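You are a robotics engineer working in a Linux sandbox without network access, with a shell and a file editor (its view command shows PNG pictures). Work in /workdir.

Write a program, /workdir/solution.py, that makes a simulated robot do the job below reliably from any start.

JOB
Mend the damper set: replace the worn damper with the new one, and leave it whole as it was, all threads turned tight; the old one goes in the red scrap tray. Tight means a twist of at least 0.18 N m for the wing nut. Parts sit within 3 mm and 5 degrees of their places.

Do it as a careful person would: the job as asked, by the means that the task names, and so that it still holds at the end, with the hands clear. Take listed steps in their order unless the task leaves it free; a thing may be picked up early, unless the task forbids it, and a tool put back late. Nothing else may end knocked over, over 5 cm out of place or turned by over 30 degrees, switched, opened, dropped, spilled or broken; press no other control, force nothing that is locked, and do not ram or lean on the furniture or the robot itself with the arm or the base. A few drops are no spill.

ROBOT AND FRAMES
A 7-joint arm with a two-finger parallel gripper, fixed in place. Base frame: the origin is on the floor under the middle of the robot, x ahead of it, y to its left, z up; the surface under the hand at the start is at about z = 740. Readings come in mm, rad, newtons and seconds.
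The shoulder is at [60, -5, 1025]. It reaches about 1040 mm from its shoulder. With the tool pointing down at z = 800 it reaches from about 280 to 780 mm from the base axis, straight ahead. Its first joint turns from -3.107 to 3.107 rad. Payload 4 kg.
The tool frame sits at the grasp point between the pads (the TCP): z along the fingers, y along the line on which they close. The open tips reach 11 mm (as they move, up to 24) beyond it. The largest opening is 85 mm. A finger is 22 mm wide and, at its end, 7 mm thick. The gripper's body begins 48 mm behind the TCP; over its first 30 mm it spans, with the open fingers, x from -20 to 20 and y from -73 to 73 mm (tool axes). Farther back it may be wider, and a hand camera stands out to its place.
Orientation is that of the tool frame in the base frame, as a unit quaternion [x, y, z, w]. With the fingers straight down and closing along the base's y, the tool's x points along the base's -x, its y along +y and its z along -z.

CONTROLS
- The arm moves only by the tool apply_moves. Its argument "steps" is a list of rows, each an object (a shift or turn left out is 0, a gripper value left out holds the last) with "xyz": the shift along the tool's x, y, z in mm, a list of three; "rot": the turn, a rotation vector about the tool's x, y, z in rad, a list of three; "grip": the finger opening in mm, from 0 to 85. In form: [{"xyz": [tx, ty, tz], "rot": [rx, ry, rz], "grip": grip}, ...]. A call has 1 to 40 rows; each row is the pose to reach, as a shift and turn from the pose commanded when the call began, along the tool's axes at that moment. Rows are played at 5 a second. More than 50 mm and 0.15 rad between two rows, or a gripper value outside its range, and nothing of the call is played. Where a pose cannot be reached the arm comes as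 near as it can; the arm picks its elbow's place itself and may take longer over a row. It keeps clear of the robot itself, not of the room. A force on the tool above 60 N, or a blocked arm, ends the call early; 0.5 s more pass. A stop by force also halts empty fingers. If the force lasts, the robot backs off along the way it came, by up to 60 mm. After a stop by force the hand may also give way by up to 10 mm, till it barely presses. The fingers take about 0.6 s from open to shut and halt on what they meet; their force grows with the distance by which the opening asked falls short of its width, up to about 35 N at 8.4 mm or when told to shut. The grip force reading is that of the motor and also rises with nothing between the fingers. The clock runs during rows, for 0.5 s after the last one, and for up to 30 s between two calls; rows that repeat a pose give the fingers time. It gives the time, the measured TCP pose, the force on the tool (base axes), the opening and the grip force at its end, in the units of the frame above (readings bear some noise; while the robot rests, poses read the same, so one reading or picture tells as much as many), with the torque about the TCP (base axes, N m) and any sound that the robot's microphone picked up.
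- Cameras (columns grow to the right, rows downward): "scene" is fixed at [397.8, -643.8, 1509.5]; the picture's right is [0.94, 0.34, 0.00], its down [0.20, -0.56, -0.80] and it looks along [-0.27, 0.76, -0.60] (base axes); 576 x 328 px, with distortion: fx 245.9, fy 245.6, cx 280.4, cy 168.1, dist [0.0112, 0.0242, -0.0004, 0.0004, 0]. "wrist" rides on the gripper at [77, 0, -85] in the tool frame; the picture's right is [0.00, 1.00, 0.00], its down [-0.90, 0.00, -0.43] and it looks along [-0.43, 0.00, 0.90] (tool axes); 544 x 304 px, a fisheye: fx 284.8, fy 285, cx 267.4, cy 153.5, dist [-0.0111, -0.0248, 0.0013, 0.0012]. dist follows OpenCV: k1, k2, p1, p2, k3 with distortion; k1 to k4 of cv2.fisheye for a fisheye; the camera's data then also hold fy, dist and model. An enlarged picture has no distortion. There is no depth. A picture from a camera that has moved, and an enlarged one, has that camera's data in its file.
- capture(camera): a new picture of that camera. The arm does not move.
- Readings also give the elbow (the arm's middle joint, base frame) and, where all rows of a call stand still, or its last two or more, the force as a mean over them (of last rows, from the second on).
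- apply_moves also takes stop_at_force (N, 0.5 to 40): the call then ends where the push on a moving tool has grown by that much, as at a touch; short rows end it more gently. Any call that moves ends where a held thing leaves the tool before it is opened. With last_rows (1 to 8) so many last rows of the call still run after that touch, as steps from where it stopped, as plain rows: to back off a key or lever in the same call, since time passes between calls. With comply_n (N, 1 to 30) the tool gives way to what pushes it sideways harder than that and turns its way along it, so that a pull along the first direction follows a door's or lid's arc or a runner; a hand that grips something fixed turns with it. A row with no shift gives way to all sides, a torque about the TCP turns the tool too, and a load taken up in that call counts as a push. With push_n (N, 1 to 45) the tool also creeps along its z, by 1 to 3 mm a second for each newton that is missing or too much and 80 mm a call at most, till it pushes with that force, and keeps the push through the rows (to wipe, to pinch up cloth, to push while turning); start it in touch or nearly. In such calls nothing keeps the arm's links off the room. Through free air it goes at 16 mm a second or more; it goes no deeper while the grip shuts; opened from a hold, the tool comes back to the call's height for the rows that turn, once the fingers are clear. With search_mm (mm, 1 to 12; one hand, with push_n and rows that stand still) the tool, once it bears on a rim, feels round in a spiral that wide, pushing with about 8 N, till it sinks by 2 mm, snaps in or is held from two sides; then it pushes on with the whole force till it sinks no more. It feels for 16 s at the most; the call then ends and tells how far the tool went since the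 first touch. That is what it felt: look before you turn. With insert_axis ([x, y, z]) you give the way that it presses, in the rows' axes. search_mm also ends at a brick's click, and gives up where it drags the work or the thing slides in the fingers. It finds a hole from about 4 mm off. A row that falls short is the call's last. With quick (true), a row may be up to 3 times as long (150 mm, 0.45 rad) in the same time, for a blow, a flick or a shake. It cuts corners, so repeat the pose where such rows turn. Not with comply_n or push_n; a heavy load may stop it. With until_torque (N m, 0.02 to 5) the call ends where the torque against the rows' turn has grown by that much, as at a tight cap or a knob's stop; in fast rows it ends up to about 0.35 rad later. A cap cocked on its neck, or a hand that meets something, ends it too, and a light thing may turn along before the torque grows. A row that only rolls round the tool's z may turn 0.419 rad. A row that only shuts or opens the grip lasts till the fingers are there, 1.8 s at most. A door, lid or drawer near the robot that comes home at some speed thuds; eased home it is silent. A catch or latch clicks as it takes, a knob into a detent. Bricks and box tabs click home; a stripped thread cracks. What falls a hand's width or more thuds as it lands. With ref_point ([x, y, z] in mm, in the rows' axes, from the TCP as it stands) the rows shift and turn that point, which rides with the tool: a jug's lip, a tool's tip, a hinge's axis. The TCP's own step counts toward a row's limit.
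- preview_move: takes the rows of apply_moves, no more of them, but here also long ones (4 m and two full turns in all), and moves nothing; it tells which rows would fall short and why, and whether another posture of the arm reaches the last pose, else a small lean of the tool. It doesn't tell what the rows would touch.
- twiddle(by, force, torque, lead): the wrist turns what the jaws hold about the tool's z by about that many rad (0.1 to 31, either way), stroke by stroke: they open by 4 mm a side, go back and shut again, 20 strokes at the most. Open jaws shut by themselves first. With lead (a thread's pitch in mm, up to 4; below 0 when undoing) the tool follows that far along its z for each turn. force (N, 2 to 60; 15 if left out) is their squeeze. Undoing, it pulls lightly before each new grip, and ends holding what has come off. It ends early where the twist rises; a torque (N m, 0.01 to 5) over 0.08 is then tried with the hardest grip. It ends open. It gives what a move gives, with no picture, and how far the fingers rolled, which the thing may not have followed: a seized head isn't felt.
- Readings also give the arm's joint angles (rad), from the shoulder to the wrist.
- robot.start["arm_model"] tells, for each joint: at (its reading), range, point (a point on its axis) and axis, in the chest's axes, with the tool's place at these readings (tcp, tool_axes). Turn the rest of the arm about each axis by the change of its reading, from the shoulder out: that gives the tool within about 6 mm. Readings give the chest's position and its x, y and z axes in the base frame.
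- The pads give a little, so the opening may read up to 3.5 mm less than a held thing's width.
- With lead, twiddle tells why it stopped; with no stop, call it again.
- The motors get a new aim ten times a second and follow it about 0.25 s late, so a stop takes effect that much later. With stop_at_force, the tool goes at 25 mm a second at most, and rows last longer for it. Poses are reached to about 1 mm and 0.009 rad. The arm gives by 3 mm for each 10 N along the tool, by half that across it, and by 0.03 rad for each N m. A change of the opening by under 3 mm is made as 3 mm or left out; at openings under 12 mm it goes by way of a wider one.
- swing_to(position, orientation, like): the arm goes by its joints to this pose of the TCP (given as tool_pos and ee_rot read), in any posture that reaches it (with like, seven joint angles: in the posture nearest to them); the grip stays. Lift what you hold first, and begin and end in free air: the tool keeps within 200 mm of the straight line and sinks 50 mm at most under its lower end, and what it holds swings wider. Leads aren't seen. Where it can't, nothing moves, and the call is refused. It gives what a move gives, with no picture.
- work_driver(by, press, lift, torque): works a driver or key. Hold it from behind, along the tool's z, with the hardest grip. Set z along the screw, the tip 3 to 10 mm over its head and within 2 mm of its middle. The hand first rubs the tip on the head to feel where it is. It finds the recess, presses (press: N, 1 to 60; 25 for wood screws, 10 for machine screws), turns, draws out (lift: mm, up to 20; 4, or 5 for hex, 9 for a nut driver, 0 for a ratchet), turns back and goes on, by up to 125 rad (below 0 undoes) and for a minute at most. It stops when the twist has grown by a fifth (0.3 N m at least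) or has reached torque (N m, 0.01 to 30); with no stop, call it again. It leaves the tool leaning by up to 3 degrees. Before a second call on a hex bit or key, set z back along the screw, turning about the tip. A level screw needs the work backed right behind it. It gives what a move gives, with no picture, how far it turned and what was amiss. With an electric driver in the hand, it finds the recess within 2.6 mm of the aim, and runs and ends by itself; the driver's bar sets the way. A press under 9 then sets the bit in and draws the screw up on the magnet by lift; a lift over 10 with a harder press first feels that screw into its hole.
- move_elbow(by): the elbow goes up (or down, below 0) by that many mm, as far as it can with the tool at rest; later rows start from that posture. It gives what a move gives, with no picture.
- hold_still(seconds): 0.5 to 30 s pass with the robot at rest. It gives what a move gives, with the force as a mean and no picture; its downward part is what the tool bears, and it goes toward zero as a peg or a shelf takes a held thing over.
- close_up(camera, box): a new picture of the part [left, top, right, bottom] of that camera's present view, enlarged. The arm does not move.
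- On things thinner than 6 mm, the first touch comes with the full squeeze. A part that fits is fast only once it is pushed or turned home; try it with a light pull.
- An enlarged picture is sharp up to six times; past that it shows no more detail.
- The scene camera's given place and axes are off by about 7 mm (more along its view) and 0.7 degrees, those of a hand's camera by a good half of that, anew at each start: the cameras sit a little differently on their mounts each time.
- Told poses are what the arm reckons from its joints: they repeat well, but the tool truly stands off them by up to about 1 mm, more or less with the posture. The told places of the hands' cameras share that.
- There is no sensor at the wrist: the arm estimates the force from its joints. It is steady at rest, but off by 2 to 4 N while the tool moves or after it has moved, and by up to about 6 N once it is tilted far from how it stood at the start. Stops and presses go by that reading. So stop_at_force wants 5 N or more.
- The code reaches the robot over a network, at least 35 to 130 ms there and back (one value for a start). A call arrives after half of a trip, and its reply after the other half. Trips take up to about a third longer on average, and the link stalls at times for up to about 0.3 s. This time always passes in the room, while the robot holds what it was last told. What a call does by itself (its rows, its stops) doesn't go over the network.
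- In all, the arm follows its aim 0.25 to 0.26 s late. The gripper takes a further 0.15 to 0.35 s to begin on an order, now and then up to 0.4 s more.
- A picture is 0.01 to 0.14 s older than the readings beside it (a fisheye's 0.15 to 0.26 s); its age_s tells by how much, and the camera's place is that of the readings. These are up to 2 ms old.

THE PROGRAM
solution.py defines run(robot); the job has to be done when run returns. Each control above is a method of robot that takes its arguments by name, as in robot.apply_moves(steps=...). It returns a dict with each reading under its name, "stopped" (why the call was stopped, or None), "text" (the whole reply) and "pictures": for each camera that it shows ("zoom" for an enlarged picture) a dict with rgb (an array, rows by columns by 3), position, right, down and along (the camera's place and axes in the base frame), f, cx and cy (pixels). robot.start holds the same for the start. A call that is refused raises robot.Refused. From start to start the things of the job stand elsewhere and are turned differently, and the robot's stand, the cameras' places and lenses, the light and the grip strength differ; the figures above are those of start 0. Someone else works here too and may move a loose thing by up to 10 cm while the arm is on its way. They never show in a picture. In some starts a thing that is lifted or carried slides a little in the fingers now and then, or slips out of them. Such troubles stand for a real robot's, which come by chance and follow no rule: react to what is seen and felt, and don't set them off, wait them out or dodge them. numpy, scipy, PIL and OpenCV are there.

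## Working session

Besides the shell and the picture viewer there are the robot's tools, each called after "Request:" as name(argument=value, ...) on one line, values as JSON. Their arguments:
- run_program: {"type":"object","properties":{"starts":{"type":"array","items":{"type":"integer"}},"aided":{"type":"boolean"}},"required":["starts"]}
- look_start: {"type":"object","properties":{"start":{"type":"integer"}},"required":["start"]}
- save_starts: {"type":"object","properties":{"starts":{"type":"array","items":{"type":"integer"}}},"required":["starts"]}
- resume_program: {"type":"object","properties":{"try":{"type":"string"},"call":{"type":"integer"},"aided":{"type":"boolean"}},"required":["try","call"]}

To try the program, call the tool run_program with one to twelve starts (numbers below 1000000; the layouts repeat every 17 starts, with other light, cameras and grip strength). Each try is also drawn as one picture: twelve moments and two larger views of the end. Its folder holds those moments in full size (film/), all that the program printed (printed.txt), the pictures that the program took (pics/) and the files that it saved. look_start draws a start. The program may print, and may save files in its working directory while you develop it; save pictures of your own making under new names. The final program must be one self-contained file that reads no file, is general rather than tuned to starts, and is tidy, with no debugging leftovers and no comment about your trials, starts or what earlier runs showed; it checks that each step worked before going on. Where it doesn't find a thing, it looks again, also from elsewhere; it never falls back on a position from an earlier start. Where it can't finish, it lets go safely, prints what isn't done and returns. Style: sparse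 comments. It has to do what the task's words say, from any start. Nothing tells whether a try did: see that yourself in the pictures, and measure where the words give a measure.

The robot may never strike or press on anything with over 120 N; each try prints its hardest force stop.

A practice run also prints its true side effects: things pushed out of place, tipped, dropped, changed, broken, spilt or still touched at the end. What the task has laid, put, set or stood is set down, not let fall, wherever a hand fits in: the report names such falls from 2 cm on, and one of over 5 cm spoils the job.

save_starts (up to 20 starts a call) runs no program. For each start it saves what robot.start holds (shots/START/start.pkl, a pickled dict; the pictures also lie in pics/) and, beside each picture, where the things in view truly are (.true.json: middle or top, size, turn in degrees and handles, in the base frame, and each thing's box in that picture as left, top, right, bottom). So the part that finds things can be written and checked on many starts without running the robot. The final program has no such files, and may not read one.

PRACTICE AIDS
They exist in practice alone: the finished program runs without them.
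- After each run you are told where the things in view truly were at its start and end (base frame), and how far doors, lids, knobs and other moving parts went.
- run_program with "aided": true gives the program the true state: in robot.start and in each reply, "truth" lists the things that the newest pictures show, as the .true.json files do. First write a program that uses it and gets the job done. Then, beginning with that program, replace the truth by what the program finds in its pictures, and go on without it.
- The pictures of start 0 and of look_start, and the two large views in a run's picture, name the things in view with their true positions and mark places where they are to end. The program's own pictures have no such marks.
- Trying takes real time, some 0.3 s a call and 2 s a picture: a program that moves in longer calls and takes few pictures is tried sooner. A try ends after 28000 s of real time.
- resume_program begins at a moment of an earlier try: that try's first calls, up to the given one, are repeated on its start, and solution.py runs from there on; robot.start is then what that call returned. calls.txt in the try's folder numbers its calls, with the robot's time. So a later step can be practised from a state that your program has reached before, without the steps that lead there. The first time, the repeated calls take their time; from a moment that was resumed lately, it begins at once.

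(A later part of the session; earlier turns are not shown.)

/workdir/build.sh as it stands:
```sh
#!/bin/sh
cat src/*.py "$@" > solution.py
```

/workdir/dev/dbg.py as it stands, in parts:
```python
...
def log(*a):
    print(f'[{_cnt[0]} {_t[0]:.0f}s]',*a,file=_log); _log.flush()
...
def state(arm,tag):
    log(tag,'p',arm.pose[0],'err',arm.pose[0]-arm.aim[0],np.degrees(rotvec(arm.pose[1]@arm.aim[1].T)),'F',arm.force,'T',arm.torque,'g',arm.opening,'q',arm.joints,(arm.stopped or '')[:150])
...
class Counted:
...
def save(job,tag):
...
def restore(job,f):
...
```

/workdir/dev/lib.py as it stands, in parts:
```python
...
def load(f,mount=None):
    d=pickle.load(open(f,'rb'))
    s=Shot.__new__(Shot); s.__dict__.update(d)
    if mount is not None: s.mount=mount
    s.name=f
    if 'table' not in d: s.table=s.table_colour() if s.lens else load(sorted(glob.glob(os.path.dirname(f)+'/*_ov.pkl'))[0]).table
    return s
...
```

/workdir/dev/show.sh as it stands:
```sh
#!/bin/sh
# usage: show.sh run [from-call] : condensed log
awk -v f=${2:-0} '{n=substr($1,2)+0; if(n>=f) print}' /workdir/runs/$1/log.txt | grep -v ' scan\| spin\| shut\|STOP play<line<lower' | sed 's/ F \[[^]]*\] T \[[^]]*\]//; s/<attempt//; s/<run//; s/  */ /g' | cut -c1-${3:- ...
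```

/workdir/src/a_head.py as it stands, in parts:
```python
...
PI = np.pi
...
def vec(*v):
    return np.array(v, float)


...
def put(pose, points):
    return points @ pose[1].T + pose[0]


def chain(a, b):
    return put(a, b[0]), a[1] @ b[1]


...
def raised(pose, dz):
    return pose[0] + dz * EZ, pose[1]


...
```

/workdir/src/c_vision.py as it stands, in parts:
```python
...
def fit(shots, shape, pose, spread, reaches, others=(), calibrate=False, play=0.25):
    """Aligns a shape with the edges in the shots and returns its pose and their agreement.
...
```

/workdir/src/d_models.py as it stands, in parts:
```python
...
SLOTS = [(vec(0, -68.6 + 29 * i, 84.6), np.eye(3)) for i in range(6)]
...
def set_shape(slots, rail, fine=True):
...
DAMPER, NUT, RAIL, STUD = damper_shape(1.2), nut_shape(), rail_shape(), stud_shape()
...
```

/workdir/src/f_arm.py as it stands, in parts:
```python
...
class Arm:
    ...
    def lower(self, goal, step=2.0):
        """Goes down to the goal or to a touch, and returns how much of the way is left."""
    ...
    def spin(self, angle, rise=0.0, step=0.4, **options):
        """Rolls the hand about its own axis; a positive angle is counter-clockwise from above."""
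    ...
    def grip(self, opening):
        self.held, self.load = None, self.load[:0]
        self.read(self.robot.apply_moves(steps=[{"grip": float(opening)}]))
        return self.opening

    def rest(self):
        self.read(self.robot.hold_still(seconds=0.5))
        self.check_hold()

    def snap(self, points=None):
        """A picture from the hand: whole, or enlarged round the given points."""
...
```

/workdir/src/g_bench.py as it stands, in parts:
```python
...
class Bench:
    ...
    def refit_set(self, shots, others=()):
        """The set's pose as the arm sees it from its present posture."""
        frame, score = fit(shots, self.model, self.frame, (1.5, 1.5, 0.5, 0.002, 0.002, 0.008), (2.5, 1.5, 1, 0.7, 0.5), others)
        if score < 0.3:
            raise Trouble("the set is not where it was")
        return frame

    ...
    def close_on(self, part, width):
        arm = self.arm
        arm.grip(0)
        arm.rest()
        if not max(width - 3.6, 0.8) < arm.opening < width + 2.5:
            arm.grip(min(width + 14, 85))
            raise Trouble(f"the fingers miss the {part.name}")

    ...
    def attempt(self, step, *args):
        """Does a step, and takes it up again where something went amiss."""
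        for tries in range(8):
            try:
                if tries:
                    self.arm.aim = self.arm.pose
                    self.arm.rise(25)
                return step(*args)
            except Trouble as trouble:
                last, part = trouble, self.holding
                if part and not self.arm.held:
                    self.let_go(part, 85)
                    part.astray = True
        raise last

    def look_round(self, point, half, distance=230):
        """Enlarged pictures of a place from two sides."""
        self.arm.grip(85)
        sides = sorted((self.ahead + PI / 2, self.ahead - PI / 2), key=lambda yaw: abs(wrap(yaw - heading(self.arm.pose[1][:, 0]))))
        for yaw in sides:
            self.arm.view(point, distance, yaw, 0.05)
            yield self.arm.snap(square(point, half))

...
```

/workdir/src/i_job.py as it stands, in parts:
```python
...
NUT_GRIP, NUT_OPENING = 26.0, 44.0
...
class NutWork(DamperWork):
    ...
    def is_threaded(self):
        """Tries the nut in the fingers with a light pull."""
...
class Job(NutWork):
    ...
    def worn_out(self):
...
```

```bash
cd /workdir && cat > dev/e4.py <<'EOF'
def run(robot):
    j=Job(Counted(robot)); restore(j,'/workdir/runs/017_start9/state_rail_430.pickle')
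    j.worn_out(); save(j,'worn'); j.attempt(j.new_in); save(j,'new')
    S=list(j.look_round(put(j.frame,SLOTS[2][0]),45,170))
    fit(S,DAMPER,chain(j.frame,SLOTS[2]),(2,2,4,.05,.05,.05),(4,2.5,1.5,1,.6),[(set_shape((0,1,3,4,5),False),j.frame)])
    j.refit_set(S)
EOF
sed -i 's/for tries in range(8):/for tries in range(4):/' src/g_bench.py
./build.sh dev/dbg.py dev/e4.py; dev/show.sh 018_start9 430 220; python3 - <<'EOF'
import json,glob
for k in (0,9):
    for f in glob.glob(f'/workdir/shots/{k}/pics/*scene*.true.json'):
        for t in json.load(open(f))['things']: print(k,{a:b for a,b in t.items() if a!='box'})
EOF
```

```text
[443 688s] fit reach_for<take<worn_out DAMPER [3] 0.82 [579.84 100.02 824.32] rv[ 0.4 -0.2 -0.3] d [0.04 0.42 0.17] [ 0.51 -0.3 -0.33]
[445 691s] lower reach_for<take<worn_out left 0.0 p [579.2 91.5 836.5] err [-0.62 -0.19 -0.92] [ 0.02 -0.09 -0.07] g 65.5 q [-0.06 0.81 0.16 1.56 -0.83 1.08 -0.88] 
[452 700s] fit look_in_hand<worn_out DAMPER [4] 0.72 [ 0.68 0.23 15.79] rv[ 107.6 -107.9 -33.4] d [-0.01 0.19 -0.31] [-0.71 0.35 -0.11]
[456 709s] go lay<worn_out p [427.8 349.3 775.8] err [-0.18 -1.03 0.17] [ 0.12 0.2 -0.28] g 54.0 q [ 1.87 1.19 1.06 2.12 1.17 -0.16 -2.57] 
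[459 714s] lower lay<worn_out left 5.9 p [428. 349.5 765.5] err [-0.4 0.5 0. ] [ 0.11 -0. 0.05] g 54.0 q [ 1.87 1.22 1.06 2.11 1.12 -0.18 -2.55] 
[461 716s] let go worn damper [439.9 349.23 755.1 ] rv[-62.4 -62.3 73.2]
[462 717s] SAVED worn
[467 734s] SWING go<view<search p [ 339.4 -207.8 969.3] err [0. 0. 0.] [0. 0. 0.] g 85.3 q [-0.76 0.02 0.18 2.22 -0.53 0.72 1.32] 
[478 750s] fit best:measure_damper<find_damper<ready_damper DAMPER [6, 7] 0.64 [ 369.03 -207.66 745.32] rv[-63.5 -77.7 77.7]
[484 764s] SWING go<reach_for<take p [ 359.4 -209.5 972.7] err [0. 0. 0.] [0. 0. 0.] g 66.2 q [-1.44 0.38 0.02 2.41 -1.32 1.14 2.76] 
[485 768s] go reach_for<take<new_in p [ 359.6 -209.3 785.1] err [-0.13 0.25 -0.45] [-0.27 0.03 -0.21] g 66.2 q [-2.2 1.56 -1.06 2.39 -0.85 -0.16 2.78] 
[487 769s] fit reach_for<take<new_in DAMPER [9] 0.81 [ 369.34 -207.95 745.48] rv[-63.6 -77.9 77.5] d [ 0.31 -0.29 0.16] [ 0.09 -0.16 -0. ]
[489 772s] lower reach_for<take<new_in left 0.0 p [ 359.6 -210.4 760.3] err [-0.44 -0.57 -0.25] [-0.27 0.03 -0.21] g 66.2 q [-2.19 1.59 -0.98 2.36 -0.57 -0.13 2.57] 
[496 778s] fit look_in_hand<new_in DAMPER [10] 0.86 [-7.57 0.15 15.13] rv[ 111.1 -110.8 -29. ] d [ 0.91 -0.13 -0.04] [-0.16 0.3 -0.04]
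[501 795s] TROUBLE swing<go<new_in the arm finds no way: it found no way there; nothing moved
[504 797s] fit look_in_hand<new_in DAMPER [11] 0.86 [-7.2 0.12 14.87] rv[ 110.3 -109.9 -30.2] d [ 0.37 -0.03 -0.27] [-0.02 1.33 0.02]
[508 803s] TROUBLE swing<go<new_in the arm finds no way: it found no way there; nothing moved
[511 805s] fit look_in_hand<new_in DAMPER [12] 0.96 [-6.82 0.08 14.69] rv[ 109. -108.8 -31.8] d [ 0.38 -0.04 -0.17] [-0.05 1.94 -0.06]
[515 811s] TROUBLE swing<go<new_in the arm finds no way: it found no way there; nothing moved
[518 813s] fit look_in_hand<new_in DAMPER [13] 0.94 [-6.82 0.11 14.72] rv[ 108.7 -108.5 -32.2] d [-0. 0.03 0.02] [ 0. 0.43 -0.02]
[522 819s] TROUBLE swing<go<new_in the arm finds no way: it found no way there; nothing moved
[525 821s] fit look_in_hand<new_in DAMPER [14] 0.95 [-6.85 0.11 14.81] rv[ 108.5 -108.5 -32.2] d [-0.03 -0. 0.09] [-0.17 0.15 -0.1 ]
[529 827s] TROUBLE swing<go<new_in the arm finds no way: it found no way there; nothing moved
[532 829s] fit look_in_hand<new_in DAMPER [15] 0.96 [-6.91 0.14 14.86] rv[ 108.4 -108.5 -32.3] d [-0.07 0.03 0.06] [ 0.02 0.09 -0.01]
[536 835s] TROUBLE swing<go<new_in the arm finds no way: it found no way there; nothing moved
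[539 838s] fit look_in_hand<new_in DAMPER [16] 0.96 [-6.95 0.12 14.93] rv[ 108.4 -108.4 -32.3] d [-0.04 -0.03 0.07] [-0.03 0.06 0. ]
[543 844s] TROUBLE swing<go<new_in the arm finds no way: it found no way there; nothing moved
[546 846s] fit look_in_hand<new_in DAMPER [17] 0.96 [-6.98 0.12 14.99] rv[ 108.3 -108.4 -32.3] d [-0.03 -0. 0.06] [-0.03 0.03 -0.01]
[550 852s] TROUBLE swing<go<new_in the arm finds no way: it found no way there; nothing moved
0 {'name': 'damper', 'centre': [580.0, 281.0, 802.0], 'size': [22.0, 54.0, 69.0], 'yaw': -90.0, 'tilt': 0, 'foot_top_z': [767.0, 836.0]}
0 {'name': 'damper', 'centre': [580.0, 252.0, 802.0], 'size': [22.0, 54.0, 69.0], 'yaw': -90.0, 'tilt': 0, 'foot_top_z': [767.0, 836.0]}
0 {'name': 'damper', 'centre': [580.0, 223.0, 802.0], 'size': [22.0, 54.0, 69.0], 'yaw': -90.0, 'tilt': 0, 'foot_top_z': [767.0, 836.0]}
0 {'name': 'new damper', 'centre': [650.0, 60.0, 750.0], 'size': [22.0, 54.0, 69.0], 'yaw': 94.0, 'tilt': 88, 'foot_top_z': [729.0, 771.0]}
0 {'name': 'damper', 'centre': [580.0, 165.0, 802.0], 'size': [22.0, 54.0, 69.0], 'yaw': -90.0, 'tilt': 0, 'foot_top_z': [767.0, 836.0]}
0 {'name': 'damper', 'centre': [580.0, 136.0, 802.0], 'size': [22.0, 54.0, 69.0], 'yaw': -90.0, 'tilt': 0, 'foot_top_z': [767.0, 836.0]}
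0 {'name': 'damper rail', 'centre': [580.0, 210.0, 848.0], 'size': [242.0, 18.0, 16.0], 'yaw': -90.0, 'tilt': 0, 'foot_top_z': [840.0, 856.0]}
0 {'name': 'wing nut', 'centre': [580.0, 318.0, 865.0], 'size': [32.0, 14.0, 18.0], 'yaw': -90.0, 'tilt': 0, 'foot_top_z': [856.0, 874.0]}
0 {'name': 'wing nut', 'centre': [580.0, 102.0, 865.0], 'size': [32.0, 14.0, 18.0], 'yaw': -90.0, 'tilt': 0, 'foot_top_z': [856.0, 874.0]}
0 {'name': 'worn damper', 'centre': [580.0, 194.0, 802.0], 'size': [22.0, 54.0, 69.0], 'yaw': -90.0, 'tilt': 0, 'foot_top_z': [767.0, 836.0]}
0 {'name': 'red scrap tray', 'top': [577.0, 476.0, 744.0], 'size': [120.0, 140.0], 'yaw': 97.0}
0 {'name': 'damper stand', 'centre': [624.0, -24.0, 766.0], 'size': [54.0, 70.0, 52.0], 'yaw': -103.0, 'tilt': 0, 'foot_top_z': [740.0, 792.0]}
0 {'name': 'key slip', 'centre': [590.0, -99.0, 757.0], 'size': [243.0, 13.0, 34.0], 'yaw': 0.0, 'tilt': 0, 'foot_top_z': [740.0, 774.0]}
0 {'name': 'scrap tray', 'centre': [577.0, 476.0, 752.0], 'size': [130.0, 150.0, 25.0], 'yaw': -83.0, 'tilt': 0, 'foot_top_z': [740.0, 765.0]}
9 {'name': 'damper', 'centre': [580.0, 181.0, 802.0], 'size': [22.0, 54.0, 69.0], 'yaw': -90.0, 'tilt': 0, 'foot_top_z': [767.0, 836.0]}
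9 {'name': 'damper', 'centre': [580.0, 152.0, 802.0], 'size': [22.0, 54.0, 69.0], 'yaw': -90.0, 'tilt': 0, 'foot_top_z': [767.0, 836.0]}
9 {'name': 'damper', 'centre': [580.0, 123.0, 802.0], 'size': [22.0, 54.0, 69.0], 'yaw': -90.0, 'tilt': 0, 'foot_top_z': [767.0, 836.0]}
9 {'name': 'new damper', 'centre': [642.0, -96.0, 751.0], 'size': [22.0, 54.0, 69.0], 'yaw': -109.0, 'tilt': 91, 'foot_top_z': [739.0, 762.0]}
9 {'name': 'damper', 'centre': [580.0, 65.0, 802.0], 'size': [22.0, 54.0, 69.0], 'yaw': -90.0, 'tilt': 0, 'foot_top_z': [767.0, 836.0]}
9 {'name': 'damper', 'centre': [580.0, 36.0, 802.0], 'size': [22.0, 54.0, 69.0], 'yaw': -90.0, 'tilt': 0, 'foot_top_z': [767.0, 836.0]}
9 {'name': 'damper rail', 'centre': [580.0, 110.0, 848.0], 'size': [242.0, 18.0, 16.0], 'yaw': -90.0, 'tilt': 0, 'foot_top_z': [840.0, 856.0]}
9 {'name': 'wing nut', 'centre': [580.0, 218.0, 865.0], 'size': [32.0, 14.0, 18.0], 'yaw': -90.0, 'tilt': 0, 'foot_top_z': [856.0, 874.0]}
9 {'name': 'wing nut', 'centre': [580.0, 2.0, 865.0], 'size': [32.0, 14.0, 18.0], 'yaw': -90.0, 'tilt': 0, 'foot_top_z': [856.0, 874.0]}
9 {'name': 'worn damper', 'centre': [580.0, 94.0, 802.0], 'size': [22.0, 54.0, 69.0], 'yaw': -90.0, 'tilt': 0, 'foot_top_z': [767.0, 836.0]}
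9 {'name': 'red scrap tray', 'top': [461.0, 351.0, 744.0], 'size': [120.0, 140.0], 'yaw': 95.0}
9 {'name': 'damper stand', 'centre': [502.0, -118.0, 766.0], 'size': [54.0, 70.0, 52.0], 'yaw': -80.0, 'tilt': 0, 'foot_top_z': [740.0, 792.0]}
9 {'name': 'scrap tray', 'centre': [461.0, 351.0, 752.0], 'size': [130.0, 150.0, 25.0], 'yaw': -85.0, 'tilt': 0, 'foot_top_z': [740.0, 765.0]}
9 {'name': 'key slip', 'centre': [590.0, -199.0, 757.0], 'size': [243.0, 13.0, 34.0], 'yaw': 0.0, 'tilt': 0, 'foot_top_z': [740.0, 774.0]}
```

Request:
resume_program(try="017_start9", call=430, aided=true)

```text
start 9: the program ran to its end; ended at 893 s after 152 calls; force stops 0; side effects: none; picture: runs/022_start9/film.png
truly, at the start (base frame, mm): damper middle [580.0, 181.0, 802.0], turned -90.0 degrees; damper middle [580.0, 152.0, 802.0], turned -90.0 degrees; damper middle [580.0, 123.0, 802.0], turned -90.0 degrees; new damper middle [642.0, -96.0, 751.0], turned -109.0 degrees; damper middle [580.0, 65.0, 802.0], turned -90.0 degrees; damper middle [580.0, 36.0, 802.0], turned -90.0 degrees; damper rail middle [580.0, 110.0, 848.0], turned -90.0 degrees; wing nut middle [580.0, 218.0, 865.0], turned -90.0 degrees; wing nut middle [580.0, 2.0, 865.0], turned -90.0 degrees; worn damper middle [580.0, 94.0, 802.0], turned -90.0 degrees; red scrap tray top [461.0, 351.0, 744.0], turned 95.0 degrees; damper stand middle [502.0, -118.0, 766.0], turned -80.0 degrees; scrap tray middle [461.0, 351.0, 752.0], turned -85.0 degrees; key slip middle [590.0, -199.0, 757.0], turned 0.0 degrees
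truly, at the end (base frame, mm): damper middle [580.0, 181.0, 802.0], turned -90.0 degrees; damper middle [580.0, 152.0, 802.0], turned -90.0 degrees; damper middle [580.0, 123.0, 802.0], turned -90.0 degrees; new damper middle [580.0, 94.0, 802.0], turned -90.0 degrees; damper middle [580.0, 66.0, 802.0], turned -90.0 degrees; damper middle [580.0, 36.0, 802.0], turned -90.0 degrees; damper rail middle [330.0, 341.0, 748.0], turned -90.0 degrees; wing nut middle [431.0, 160.0, 749.0], turned 0.0 degrees; wing nut middle [429.0, 221.0, 749.0], turned -173.0 degrees; worn damper middle [463.0, 349.0, 755.0], turned -77.0 degrees; red scrap tray top [461.0, 351.0, 744.0], turned 95.0 degrees; damper stand middle [502.0, -118.0, 766.0], turned -80.0 degrees; leaflet middle [869.0, 85.0, 873.0], turned -93.0 degrees; scrap tray middle [461.0, 351.0, 752.0], turned -85.0 degrees; key slip middle [590.0, -199.0, 757.0], turned 0.0 degrees; bass key block middle [562.0, -257.0, 784.0], turned -90.0 degrees
```

```bash
cd /workdir && dev/show.sh 022_start9 430 240; tail -5 runs/022_start9/printed.txt
```

```text
[444 689s] fit reach_for<take<worn_out DAMPER [3] 0.86 [579.87 99.52 824.28] rv[ 0.8 0. -0.1] d [ 0.07 -0.08 0.12] [ 0.87 -0.12 -0.06]
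[446 692s] lower reach_for<take<worn_out left 0.0 p [580.4 90.9 837.6] err [ 0.52 -0.29 0.18] [0.2 0.25 0.2 ] g 65.5 q [-0.01 0.82 0.26 1.55 -0.88 1.14 -0.84] 
[453 700s] fit look_in_hand<worn_out DAMPER [4] 0.73 [ 0.44 0.15 15.28] rv[ 108. -109.1 -32.7] d [-0.31 -0.12 -0.17] [-0.08 -0.04 -0.32]
[460 713s] lower lay<worn_out left 5.3 p [456.7 377.8 765.9] err [0. 0. 0.] [0. 0. 0.] g 54.0 q [ 1.15 1.23 0.45 0.91 0.04 1.48 -2.3 ] 
[462 716s] let go worn damper [458.3 368.56 753.93] rv[-69.2 -6.7 10.1]
[463 717s] SAVED worn
[478 742s] fit best:measure_damper<find_damper<ready_damper DAMPER [6, 7] 0.63 [ 369.03 -207.63 744.94] rv[-63.3 -78. 77.4]
[484 752s] spot new damper [ 309.46 -399.86 740. ] [-270. -510. 0.]
[491 764s] fit reach_for<take<ready_damper DAMPER [10] 0.8 [ 368.58 -207.62 745.29] rv[-63.1 -77.7 77.6] d [-0.45 0.01 0.35] [-0.13 0.28 0.07]
[493 767s] lower reach_for<take<ready_damper left 0.0 p [ 371.3 -207.7 762.6] err [ 1.29 -0.3 0.25] [ 0.08 -0.31 -0.02] g 66.2 q [-0.34 0.68 0.29 2.04 -0.24 0.53 -2.16] 
[500 773s] fit look_in_hand<ready_damper<new_in DAMPER [11] 0.94 [ 0.25 0.23 17.39] rv[65.9 65.9 71.7] d [ 0.09 -0.03 -0.2 ] [ 0.14 0.53 -0.28]
[507 787s] lower lay<ready_damper<new_in left 8.1 p [ 308.7 -401. 765.3] err [ 0.2 -0.1 0. ] [ 0.02 -0.11 -0. ] g 54.0 q [-1.22 0.78 -0.23 1.77 0.14 0.6 1.34] 
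[509 789s] let go new damper [ 310.33 -400.57 747.98] rv[-78.3 52.5 -52.2]
[524 809s] fit best:measure_damper<find_damper<ready_damper DAMPER [13, 14] 0.63 [ 309.44 -400.59 744.42] rv[-78.7 52.6 -52.3]
[537 835s] SWING go<reach_for<take p [ 317. -397.6 1019.2] err [-0.97 -0.55 1. ] [0.02 0.11 0.1 ] g 66.2 q [-0.5 0.79 0.07 1.24 0.75 1.78 -2.29] 
[540 839s] fit reach_for<take<new_in DAMPER [16] 0.8 [ 308.85 -400.61 744.6 ] rv[-78.8 52.7 -52.2] d [-0.6 -0.02 0.18] [0.06 0.13 0.07]
[542 842s] lower reach_for<take<new_in left 0.0 p [ 317.1 -397.3 761.4] err [-0.27 -0.24 0.32] [-0.07 0.09 0.09] g 66.2 q [-0.5 1.21 0.06 1.29 0.72 1.44 -2.61] 
[549 848s] fit look_in_hand<new_in DAMPER [17] 0.84 [-7.77 0.17 16.22] rv[ 108.7 -109.2 -31.4] d [ 0.72 0.25 -0.14] [-0.27 0.36 -0.07]
[556 861s] fit look_in_hand<aim_at<new_in DAMPER [18] 0.74 [-7.59 0.2 16. ] rv[ 108.1 -109.2 -31.6] d [ 0.17 0.03 -0.22] [-0.23 0.36 -0.28]
[556 861s] fit refit_set<aim_at<new_in SET [18] 0.53 [579.31 110.42 739.9 ] rv[0. 0.1 0. ] d [-0.29 0.36 0.37] [ 0.13 -0.07 0.04]
[563 867s] fit look_in_hand<aim_at<new_in DAMPER [19] 0.64 [-7.46 0.15 15.88] rv[ 108.1 -108.7 -32. ] d [ 0.13 -0.05 -0.12] [0.16 0.44 0.23]
[563 867s] fit refit_set<aim_at<new_in SET [19] 0.64 [579.36 110.35 739.93] rv[0.1 0.1 0.1] d [-0.24 0.28 0.4 ] [ 0.15 -0.07 0.11]
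[570 877s] lower new_in left 0.0 p [580.2 83.8 836.9] err [ 0.66 -0.93 -0.67] [0.05 0.01 0.35] g 54.0 q [-0.31 0.83 -0.25 1.54 -0.49 0.94 -1.11] 
[571 878s] let go new damper [580.04 98.74 827.7 ] rv[0.1 0.1 0.4]
[572 879s] SAVED new
[582 893s] fit run DAMPER [20, 21] 0.86 [579.93 99.42 824.23] rv[-3. 0.2 -0. ] d [ 0.13 -0.18 0.07] [-2.92 0.09 -0.01]
[582 893s] fit refit_set SET [20, 21] 0.65 [579.65 110.3 739.86] rv[-0. 0.1 -0. ] d [0.05 0.23 0.32] [ 0.08 -0.06 0.01]
```

View /workdir/runs/022_start9/film.png

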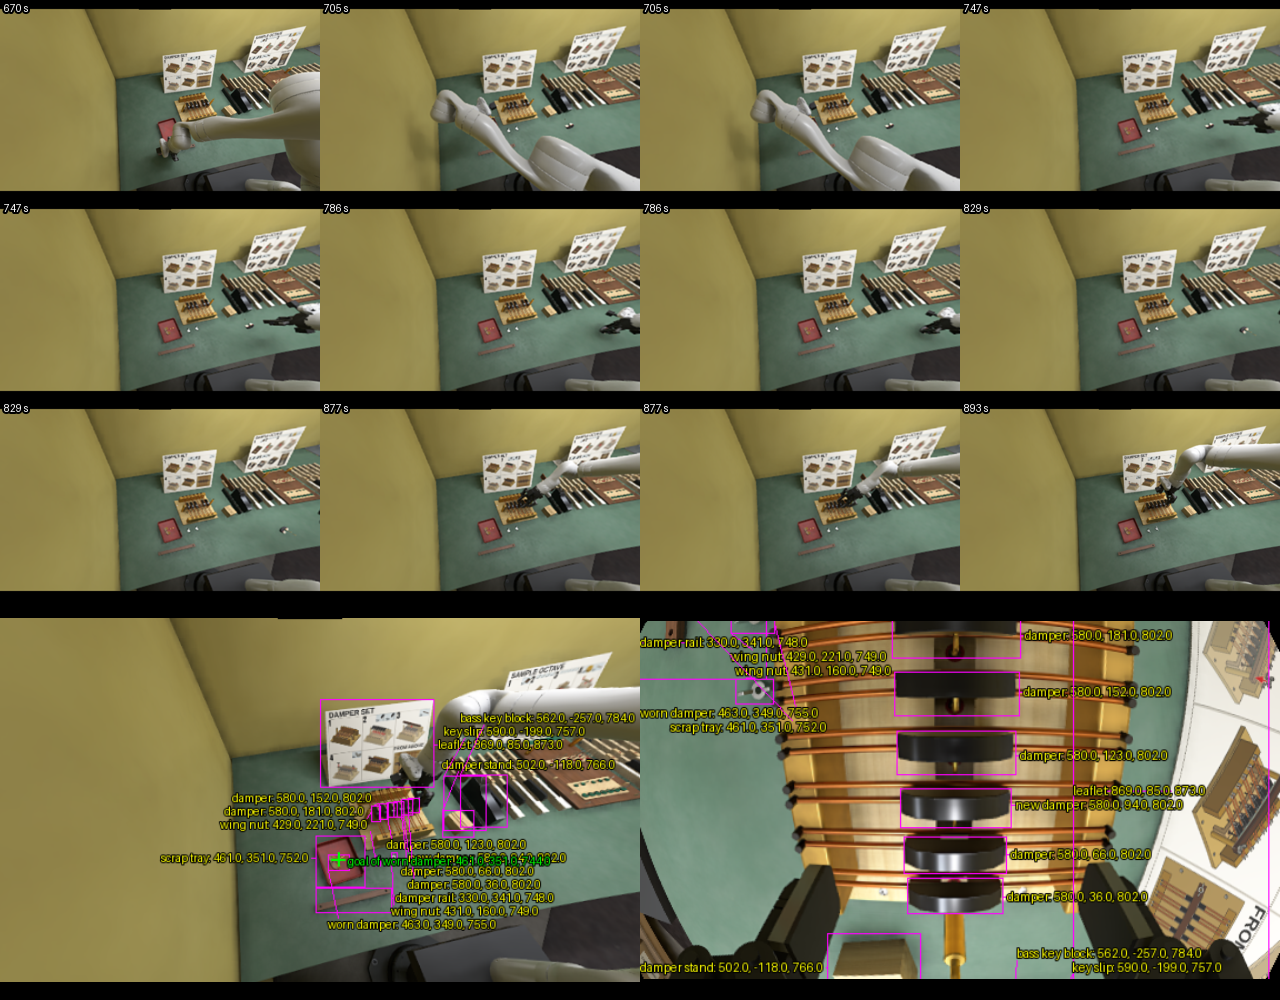

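```bash
cd /workdir && cat >> dev/dbg.py <<'EOF'
def tru(job,*names):
    job.arm.snap(); r=job.arm.robot.capture(camera='wrist')
    T=r.get('truth') or []
    T=T.get('things',T) if isinstance(T,dict) else T
    for t in T:
        if any(n in t['name'] for n in names): log('  TRUE',{k:v for k,v in t.items() if k not in('box','size')})
    return r
EOF
cat > dev/e4.py <<'EOF'
def run(robot):
    j=Job(Counted(robot)); restore(j,'/workdir/runs/022_start9/state_new_572.pickle')
    r=tru(j,'damper'); log(r['text'][:1500])
    j.attempt(j.rail_back); save(j,'railback'); tru(j,'rail','new'); j.goal=j.attempt(j.nut_onto_stud,0); tru(j,'nut'); save(j,'onto')
EOF
./build.sh dev/dbg.py dev/e4.py
```

```text
(no output)
```

Request:
resume_program(try="022_start9", call=572, aided=true)

```text
start 9: the program ran to its end; ended at 1006 s after 109 calls; force stops 0; side effects: dm nut2 is still touched; picture: runs/023_start9/film.png
truly, at the start (base frame, mm): damper middle [580.0, 181.0, 802.0], turned -90.0 degrees; damper middle [580.0, 152.0, 802.0], turned -90.0 degrees; damper middle [580.0, 123.0, 802.0], turned -90.0 degrees; new damper middle [642.0, -96.0, 751.0], turned -109.0 degrees; damper middle [580.0, 65.0, 802.0], turned -90.0 degrees; damper middle [580.0, 36.0, 802.0], turned -90.0 degrees; damper rail middle [580.0, 110.0, 848.0], turned -90.0 degrees; wing nut middle [580.0, 218.0, 865.0], turned -90.0 degrees; wing nut middle [580.0, 2.0, 865.0], turned -90.0 degrees; worn damper middle [580.0, 94.0, 802.0], turned -90.0 degrees; red scrap tray top [461.0, 351.0, 744.0], turned 95.0 degrees; damper stand middle [502.0, -118.0, 766.0], turned -80.0 degrees; scrap tray middle [461.0, 351.0, 752.0], turned -85.0 degrees; key slip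 middle [590.0, -199.0, 757.0], turned 0.0 degrees
truly, at the end (base frame, mm): damper middle [580.0, 181.0, 802.0], turned -90.0 degrees; damper middle [580.0, 152.0, 802.0], turned -90.0 degrees; damper middle [580.0, 123.0, 802.0], turned -90.0 degrees; new damper middle [435.0, -320.0, 751.0], turned -125.0 degrees; damper middle [580.0, 65.0, 802.0], turned -90.0 degrees; damper middle [580.0, 36.0, 802.0], turned -90.0 degrees; damper rail middle [580.0, 110.0, 848.0], turned -90.0 degrees; wing nut middle [431.0, 160.0, 749.0], turned 0.0 degrees; wing nut middle [581.0, 3.0, 876.0], turned -90.0 degrees; worn damper middle [463.0, 349.0, 755.0], turned -77.0 degrees; red scrap tray top [461.0, 351.0, 744.0], turned 95.0 degrees; damper stand middle [502.0, -118.0, 766.0], turned -80.0 degrees; key slip middle [590.0, -199.0, 757.0], turned 0.0 degrees; bass key block middle [562.0, -257.0, 784.0], turned -90.0 degrees; leaflet middle [869.0, 85.0, 873.0], turned -93.0 degrees; name board middle [765.0, -260.0, 770.0], turned 0.0 degrees
```

```bash
cd /workdir && dev/show.sh 023_start9 430 260; tail -5 runs/023_start9/printed.txt; sed -n 1,30p runs/023_start9/log.txt | cut -c1-400 | grep -v '^\[5[0-9][0-9] '
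```

```text
[575 876s] TRUE {'name': 'damper', 'centre': [580.0, 181.0, 802.0], 'yaw': -90.0, 'tilt': 0, 'foot_top_z': [767.0, 836.0]}
[575 876s] TRUE {'name': 'damper', 'centre': [580.0, 152.0, 802.0], 'yaw': -90.0, 'tilt': 0, 'foot_top_z': [767.0, 836.0]}
[575 876s] TRUE {'name': 'damper', 'centre': [580.0, 123.0, 802.0], 'yaw': -90.0, 'tilt': 0, 'foot_top_z': [767.0, 836.0]}
[575 876s] TRUE {'name': 'new damper', 'centre': [435.0, -320.0, 751.0], 'yaw': -125.0, 'tilt': 90, 'foot_top_z': [740.0, 762.0]}
[575 876s] TRUE {'name': 'damper', 'centre': [580.0, 65.0, 802.0], 'yaw': -90.0, 'tilt': 0, 'foot_top_z': [767.0, 836.0]}
[575 876s] TRUE {'name': 'damper', 'centre': [580.0, 36.0, 802.0], 'yaw': -90.0, 'tilt': 0, 'foot_top_z': [767.0, 836.0]}
[575 876s] TRUE {'name': 'damper rail', 'centre': [330.0, 341.0, 748.0], 'yaw': -90.0, 'tilt': 0, 'foot_top_z': [740.0, 756.0]}
[575 876s] TRUE {'name': 'worn damper', 'centre': [463.0, 349.0, 755.0], 'yaw': -77.0, 'tilt': 90, 'foot_top_z': [744.0, 766.0]}
[575 876s] TRUE {'name': 'damper stand', 'centre': [502.0, -118.0, 766.0], 'yaw': -80.0, 'tilt': 0, 'foot_top_z': [740.0, 792.0]}
[575 876s] taken
[577 879s] TROUBLE go<reach_for<take the way up is barred
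[592 904s] fit find_rail<rail_back RAIL [3, 4] 0.89 [329.3 340.52 739.18] rv[0. 0. 0.1] d [-0.88 -1.42 -0.82] [0.01 0.01 0.13]
[597 913s] fit reach_for<take<rail_back RAIL [5] 0.81 [329.5 340.87 739.26] rv[0.4 0. 0.2] d [0.2 0.34 0.08] [ 0.4 -0. 0.11]
[599 916s] lower reach_for<take<rail_back left 0.0 p [328.7 379. 764.8] err [-0.65 0.14 -0.38] [-0.08 0.24 -0.08] g 40.3 q [ 0.67 0.81 -0.44 1.77 0.5 0.68 0.18] 
[606 922s] fit look_in_hand<rail_back RAIL [6] 0.85 [-37.75 -0.33 25.53] rv[-126.2 -127. 0.7] d [ 0.21 0.04 -0.01] [ 0.02 0.39 -0.03]
[613 931s] fit look_in_hand<aim_at<rail_back RAIL [7] 0.89 [-37.68 -0.33 25.63] rv[-126.5 -127.2 0. ] d [0.08 0. 0.1 ] [ 0.02 -0.54 -0.08]
[613 931s] fit refit_set<aim_at<rail_back SET [7] 0.48 [579.74 110.15 739.88] rv[-0. 0.1 -0.1] d [0.14 0.08 0.34] [ 0.04 -0.01 -0.04]
[620 936s] fit look_in_hand<aim_at<rail_back RAIL [8] 0.91 [-37.63 -0.3 25.65] rv[-126.6 -127.1 0. ] d [0.04 0.03 0.02] [ 0.04 0.02 -0.05]
[620 936s] fit refit_set<aim_at<rail_back SET [8] 0.48 [579.6 110.18 739.66] rv[ 0.1 0.1 -0. ] d [-0. 0.11 0.12] [ 0.22 -0.03 -0.02]
[626 944s] lower rail_back left 0.0 p [580. 147.9 864. ] err [0.2 0.16 0.9 ] [ 0.16 -0.01 -0.54] g 18.0 q [ 0.04 0.76 -0.41 1.42 0.33 1.03 1.04] 
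[628 945s] fit look_in_hand<rail_back RAIL [9] 0.85 [-37.7 -0.29 25.66] rv[-126.6 -127.1 -0.2] d [-0.06 0.01 0.01] [ 0.06 -0.1 -0.05]
[629 946s] let go rail [579.35 110.13 838.44] rv[ 0.2 0.2 -0.4]
[630 947s] SAVED railback
[633 948s] TRUE {'name': 'damper rail', 'centre': [580.0, 110.0, 848.0], 'yaw': -90.0, 'tilt': 0, 'foot_top_z': [840.0, 856.0]}
[651 973s] fit best:find_nut<nut_onto_stud NUT [12, 13] 0.75 [428.86 220.87 739.01] rv[0.2 0.1 6.5]
[657 982s] fit reach_for<take<nut_onto_stud NUT [14] 0.97 [428.88 220.55 739.07] rv[-0.2 0. 6.3] d [ 0.02 -0.32 0.05] [-0.34 -0.1 -0.18]
[659 984s] lower reach_for<take<nut_onto_stud left 0.0 p [428.5 220.9 765.3] err [-0.38 0.35 0.29] [0.11 0.01 0.32] g 43.9 q [ 0.58 0.7 0.07 1.92 -0.09 0.53 -0.34] 
[673 1000s] fit look_in_hand<nut_onto_stud NUT [15] 0.96 [ 0.31 0.15 26.13] rv[-179.9 0.1 -0.7] d [ 0.24 0.15 -0.1 ] [-0.07 -0.45 -0.41]
[673 1000s] fit nut_onto_stud STUD [15] 0.78 [579.91 2.71 861.72] rv[-0.1 0.1 -0. ] d [0.05 0.45 0.01] [ 0. -0. 0.]
[681 1006s] TRUE {'name': 'wing nut', 'centre': [431.0, 160.0, 749.0], 'yaw': 0.0, 'tilt': 0, 'foot_top_z': [740.0, 758.0]}
[681 1006s] TRUE {'name': 'wing nut', 'centre': [581.0, 3.0, 876.0], 'yaw': -90.0, 'tilt': 0, 'foot_top_z': [867.0, 885.0]}
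[681 1006s] SAVED onto
[602 918s] shut p [329.3 378.8 764.7] err [-0.05 -0.06 -0.48] [-0.16 -0.32  0.41] F [-0.1  1.6  1.3] T [-0.21  0.08 -0.12] g 18.0 q [ 0.68  0.81 -0.43  1.78  0.51  0.67  0.18] 
[606 922s]   fit look_in_hand<rail_back<attempt RAIL [6] 0.85 [-37.75  -0.33  25.53] rv[-126.2 -127.     0.7] d [ 0.21  0.04 -0.01] [ 0.02  0.39 -0.03]
[613 931s]   fit look_in_hand<aim_at<rail_back RAIL [7] 0.89 [-37.68  -0.33  25.63] rv[-126.5 -127.2    0. ] d [0.08 0.   0.1 ] [ 0.02 -0.54 -0.08]
[613 931s]   fit refit_set<aim_at<rail_back SET [7] 0.48 [579.74 110.15 739.88] rv[-0.   0.1 -0.1] d [0.14 0.08 0.34] [ 0.04 -0.01 -0.04]
[620 936s]   fit look_in_hand<aim_at<rail_back RAIL [8] 0.91 [-37.63  -0.3   25.65] rv[-126.6 -127.1    0. ] d [0.04 0.03 0.02] [ 0.04  0.02 -0.05]
[620 936s]   fit refit_set<aim_at<rail_back SET [8] 0.48 [579.6  110.18 739.66] rv[ 0.1  0.1 -0. ] d [-0.    0.11  0.12] [ 0.22 -0.03 -0.02]
[626 944s] lower rail_back<attempt<run left 0.0 p [580.  147.9 864. ] err [0.2  0.16 0.9 ] [ 0.16 -0.01 -0.54] F [-0.1 -0.9  4. ] T [ 0.27  0.02 -0.09] g 18.0 q [ 0.04  0.76 -0.41  1.42  0.33  1.03  1.04] 
[628 945s]   fit look_in_hand<rail_back<attempt RAIL [9] 0.85 [-37.7   -0.29  25.66] rv[-126.6 -127.1   -0.2] d [-0.06  0.01  0.01] [ 0.06 -0.1  -0.05]
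[629 946s] let go rail [579.35 110.13 838.44] rv[ 0.2  0.2 -0.4]
[630 947s] SAVED railback
[633 948s]   TRUE {'name': 'damper rail', 'centre': [580.0, 110.0, 848.0], 'yaw': -90.0, 'tilt': 0, 'foot_top_z': [840.0, 856.0]}
[641 958s]   scan search<find_nut<nut_onto_stud 11 [(0.87, array([429., 221.])), (0.16, array([411., 219.])), (0.14, array([447., 222.]))]
[651 973s]   fit best:find_nut<nut_onto_stud<attempt NUT [12, 13] 0.75 [428.86 220.87 739.01] rv[0.2 0.1 6.5]
[657 982s]   fit reach_for<take<nut_onto_stud NUT [14] 0.97 [428.88 220.55 739.07] rv[-0.2  0.   6.3] d [ 0.02 -0.32  0.05] [-0.34 -0.1  -0.18]
[659 984s] lower reach_for<take<nut_onto_stud left 0.0 p [428.5 220.9 765.3] err [-0.38  0.35  0.29] [0.11 0.01 0.32] F [-1.6  0.5  2.5] T [ 0.11 -0.34  0.05] g 43.9 q [ 0.58  0.7   0.07  1.92 -0.09  0.53 -0.34] 
```

View /workdir/runs/023_start9/film.png

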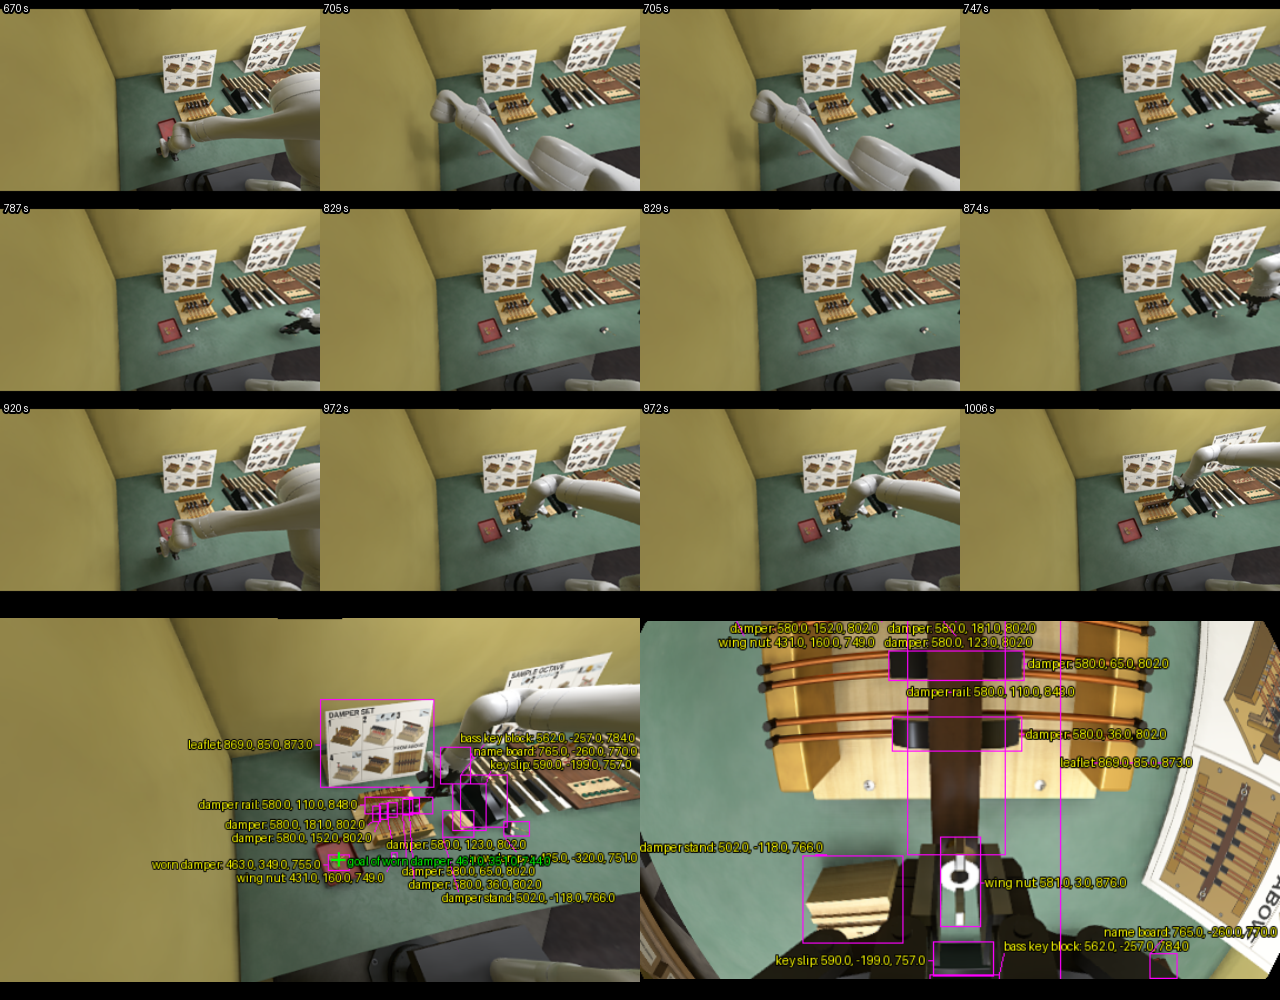

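```bash
cd /workdir && cat > dev/e4.py <<'EOF'
def run(robot):
    j=Job(Counted(robot)); restore(j,'/workdir/runs/023_start9/state_onto_681.pickle')
    arm=j.arm; goal=j.goal; nut=j.nuts[0]
    tru(j,'nut'); state(arm,'start')
    arm.lower(raised(goal,-3),1.0); arm.rest(); state(arm,'down'); tru(j,'nut')
    arm.aim=(vec(*goal[0][:2],arm.pose[0][2]-0.5),goal[1])
    for k in range(3):
        arm.spin(-PI,-0.5,0.3); arm.rest(); state(arm,'after')
        f=j.is_threaded(); state(arm,f'threaded {f}')
        tru(j,'nut')
        if not f: break
        arm.grip(NUT_OPENING); arm.spin(PI); j.close_on(nut,14)
    save(j,'three')
EOF
./build.sh dev/dbg.py dev/e4.py
```

```text
(no output)
```

Request:
resume_program(try="023_start9", call=681, aided=true)

```text
start 9: the program ran to its end; ended at 1053 s after 41 calls; force stops 0; side effects: dm nut2 is still touched; picture: runs/024_start9/film.png
truly, at the start (base frame, mm): damper middle [580.0, 181.0, 802.0], turned -90.0 degrees; damper middle [580.0, 152.0, 802.0], turned -90.0 degrees; damper middle [580.0, 123.0, 802.0], turned -90.0 degrees; new damper middle [642.0, -96.0, 751.0], turned -109.0 degrees; damper middle [580.0, 65.0, 802.0], turned -90.0 degrees; damper middle [580.0, 36.0, 802.0], turned -90.0 degrees; damper rail middle [580.0, 110.0, 848.0], turned -90.0 degrees; wing nut middle [580.0, 218.0, 865.0], turned -90.0 degrees; wing nut middle [580.0, 2.0, 865.0], turned -90.0 degrees; worn damper middle [580.0, 94.0, 802.0], turned -90.0 degrees; red scrap tray top [461.0, 351.0, 744.0], turned 95.0 degrees; damper stand middle [502.0, -118.0, 766.0], turned -80.0 degrees; scrap tray middle [461.0, 351.0, 752.0], turned -85.0 degrees; key slip middle [590.0, -199.0, 757.0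], turned 0.0 degrees
truly, at the end (base frame, mm): damper middle [580.0, 181.0, 802.0], turned -90.0 degrees; damper middle [580.0, 152.0, 802.0], turned -90.0 degrees; damper middle [580.0, 123.0, 802.0], turned -90.0 degrees; new damper middle [435.0, -320.0, 751.0], turned -125.0 degrees; damper middle [580.0, 65.0, 802.0], turned -90.0 degrees; damper middle [580.0, 36.0, 802.0], turned -90.0 degrees; damper rail middle [580.0, 110.0, 848.0], turned -90.0 degrees; wing nut middle [431.0, 160.0, 749.0], turned 0.0 degrees; wing nut middle [580.0, 2.0, 869.0], turned 68.0 degrees; worn damper middle [463.0, 349.0, 755.0], turned -77.0 degrees; red scrap tray top [461.0, 351.0, 744.0], turned 95.0 degrees; damper stand middle [502.0, -118.0, 766.0], turned -80.0 degrees; key slip middle [590.0, -199.0, 757.0], turned 0.0 degrees; bass key block middle [562.0, -257.0, 784.0], turned -90.0 degrees; leaflet middle [869.0, 85.0, 873.0], turned -93.0 degrees; name board middle [765.0, -260.0, 770.0], turned 0.0 degrees
```

```bash
cd /workdir && cut -c1-250 runs/024_start9/log.txt | grep -v "431.0"
```

```text
[684 1007s]   TRUE {'name': 'wing nut', 'centre': [581.0, 3.0, 876.0], 'yaw': -90.0, 'tilt': 0, 'foot_top_z': [866.0, 885.0]}
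[684 1007s] start p [580.7   2.4 891.8] err [ 0.94  0.   -0.05] [-0.    0.16 -0.09] F [-1.4  0.1  1. ] T [ 0.05 -0.19  0.12] g 14.0 q [-0.11  0.65 -0.19  1.46  0.13  1.04  1.47] 
[685 1009s] lower run left 0.0 p [580.1   2.2 886.3] err [ 0.34 -0.2   1.45] [-0.    0.16 -0.09] F [-4.   1.2  3. ] T [-0.14 -0.18  0.05] g 13.0 q [-0.11  0.66 -0.19  1.47  0.13  1.03  1.46] 
[686 1010s] down p [580.1   2.2 886.3] err [ 0.34 -0.2   1.45] [-0.    0.32 -0.17] F [-4.2  1.2  3.2] T [-0.15 -0.16  0.05] g 13.0 q [-0.11  0.66 -0.19  1.47  0.13  1.03  1.46] 
[689 1011s]   TRUE {'name': 'wing nut', 'centre': [580.0, 2.0, 870.0], 'yaw': -113.0, 'tilt': 0, 'foot_top_z': [861.0, 879.0]}
[690 1014s] spin -3.14 -3.14 p [580.    1.9 885.6] err [ 0.24 -0.5   0.3 ] [ 0.16  0.   -0.65] F [-1.4 -0.5  3.4] T [ 0.05 -0.13  0.13] g 13.0 q [ 0.5   0.78  0.9   1.5  -0.64  1.17 -1.07] 
[691 1015s] after p [580.    1.9 885.6] err [ 0.24 -0.5   0.3 ] [-0.    0.16 -0.57] F [-1.4 -0.8  3.5] T [ 0.07 -0.13  0.07] g 13.0 q [ 0.5   0.78  0.9   1.5  -0.64  1.17 -1.07] 
[693 1017s] threaded True p [580.    2.  885.6] err [ 0.24 -0.4   0.3 ] [-0.    0.16 -0.57] F [-1.3 -1.5  3.1] T [ 0.01 -0.08  0.08] g 13.0 q [ 0.5   0.78  0.9   1.5  -0.64  1.18 -1.07] 
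[696 1018s]   TRUE {'name': 'wing nut', 'centre': [580.0, 2.0, 870.0], 'yaw': 68.0, 'tilt': 0, 'foot_top_z': [861.0, 879.0]}
[698 1022s] spin 3.14 3.14 p [580.5   1.8 884.9] err [ 0.74 -0.6  -0.4 ] [ 0.08  0.08 -0.09] F [-0.4  1.8  0.5] T [-0.13 -0.01  0.11] g 43.9 q [-0.61  1.12 -1.42  1.45  1.1   1.49  0.79] 
[699 1024s] shut p [579.8   2.1 884.5] err [ 0.04 -0.3  -0.8 ] [ 0.16  0.32 -0.09] F [-1.9  2.4  1.1] T [-0.22  0.02  0.01] g 13.0 q [-0.61  1.12 -1.42  1.45  1.1   1.49  0.79] 
[701 1028s] spin -3.14 -3.14 p [579.9   2.  883.4] err [ 0.14 -0.4  -1.4 ] [ 0.16  0.   -0.41] F [-2.1 -1.7  1. ] T [ 0.02 -0.08  0.06] g 13.0 q [ 0.59  0.88  1.12  1.51 -0.81  1.27 -0.94] 
[702 1029s] after p [579.9   2.  883.4] err [ 0.14 -0.4  -1.4 ] [ 0.08  0.08 -0.41] F [-1.9 -1.5  0.9] T [ 0.02 -0.03  0.04] g 13.0 q [ 0.59  0.88  1.12  1.51 -0.81  1.28 -0.94] 
[704 1030s] threaded True p [579.9   2.1 883.4] err [ 0.14 -0.3  -1.4 ] [-0.    0.16 -0.41] F [-1.9 -1.5  1. ] T [ 0.02 -0.01  0.05] g 13.0 q [ 0.59  0.88  1.12  1.51 -0.81  1.28 -0.94] 
[707 1032s]   TRUE {'name': 'wing nut', 'centre': [580.0, 2.0, 869.0], 'yaw': -112.0, 'tilt': 0, 'foot_top_z': [860.0, 878.0]}
[709 1036s] spin 3.14 3.14 p [580.6   2.1 884.2] err [ 0.84 -0.3  -0.6 ] [ 0.16  0.32 -0.09] F [-1.3  0.9  0.3] T [ 0.04 -0.15 -0.04] g 43.9 q [-0.58  1.   -1.22  1.45  0.94  1.35  0.88] 
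[710 1038s] shut p [580.    2.1 884.4] err [ 0.24 -0.3  -0.4 ] [ 0.16  0.32 -0.25] F [-4.   0.9  1.2] T [-0.06 -0.14 -0.02] g 13.0 q [-0.58  1.   -1.22  1.45  0.94  1.35  0.88] 
[712 1042s] spin -3.14 -3.14 p [579.9   2.2 883.7] err [ 0.14 -0.2  -0.6 ] [-0.24  0.08 -0.33] F [-1.   1.6  1.2] T [ 0.02  0.07 -0.02] g 13.0 q [ 0.43  0.73  0.74  1.5  -0.52  1.11 -1.15] 
[713 1043s] after p [579.9   2.3 883.7] err [ 0.14 -0.1  -0.6 ] [-0.24  0.08 -0.17] F [-0.4  1.7  1.2] T [-0.02  0.09  0.  ] g 13.0 q [ 0.43  0.73  0.74  1.5  -0.52  1.11 -1.15] 
[715 1045s] threaded True p [579.9   2.3 883.7] err [ 0.14 -0.1  -0.6 ] [-0.24  0.08 -0.17] F [-0.9  1.6  1.2] T [-0.03  0.11 -0.01] g 13.0 q [ 0.43  0.73  0.74  1.5  -0.52  1.11 -1.15] 
[718 1046s]   TRUE {'name': 'wing nut', 'centre': [580.0, 2.0, 869.0], 'yaw': 68.0, 'tilt': 0, 'foot_top_z': [860.0, 878.0]}
[720 1050s] spin 3.14 3.14 p [580.3   2.7 883.5] err [ 0.54  0.3  -0.8 ] [0.08 0.24 0.16] F [-1.5  0.2 -0.4] T [ 0.08 -0.26  0.05] g 43.9 q [-0.54  0.92 -1.07  1.45  0.82  1.26  0.96] 
[721 1052s] shut p [579.9   2.3 883.5] err [ 0.14 -0.1  -0.8 ] [ 0.08  0.24 -0.09] F [-2.1  1.   0.1] T [-0.12 -0.11 -0.02] g 13.0 q [-0.54  0.92 -1.07  1.46  0.82  1.26  0.95] 
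[722 1053s] SAVED three
```

```bash
cd /workdir && cat > dev/e4.py <<'EOF'
def run(robot):
    j=Job(Counted(robot)); restore(j,'/workdir/runs/024_start9/state_three_722.pickle')
    arm=j.arm; goal=j.goal; nut=j.nuts[0]
    for k in range(6):
        arm.spin(-PI,-0.5,0.4)
        arm.grip(NUT_OPENING); arm.spin(PI); j.close_on(nut,14)
    tru(j,'nut'); save(j,'nine')
    n=0
    for k in range(3):
        for i in range(20):
            arm.spin(-PI/20,-0.025,0.08); 
            log(arm.reply['text'][-200:].replace('\n',' ')) if i==0 and k==0 else None
            if abs(arm.torque[2])>0.25:
                n+=1; tru(j,'nut')
            if n>12: return
        arm.grip(NUT_OPENING); arm.spin(PI); j.close_on(nut,14)
EOF
./build.sh dev/dbg.py dev/e4.py
```

```text
(no output)
```

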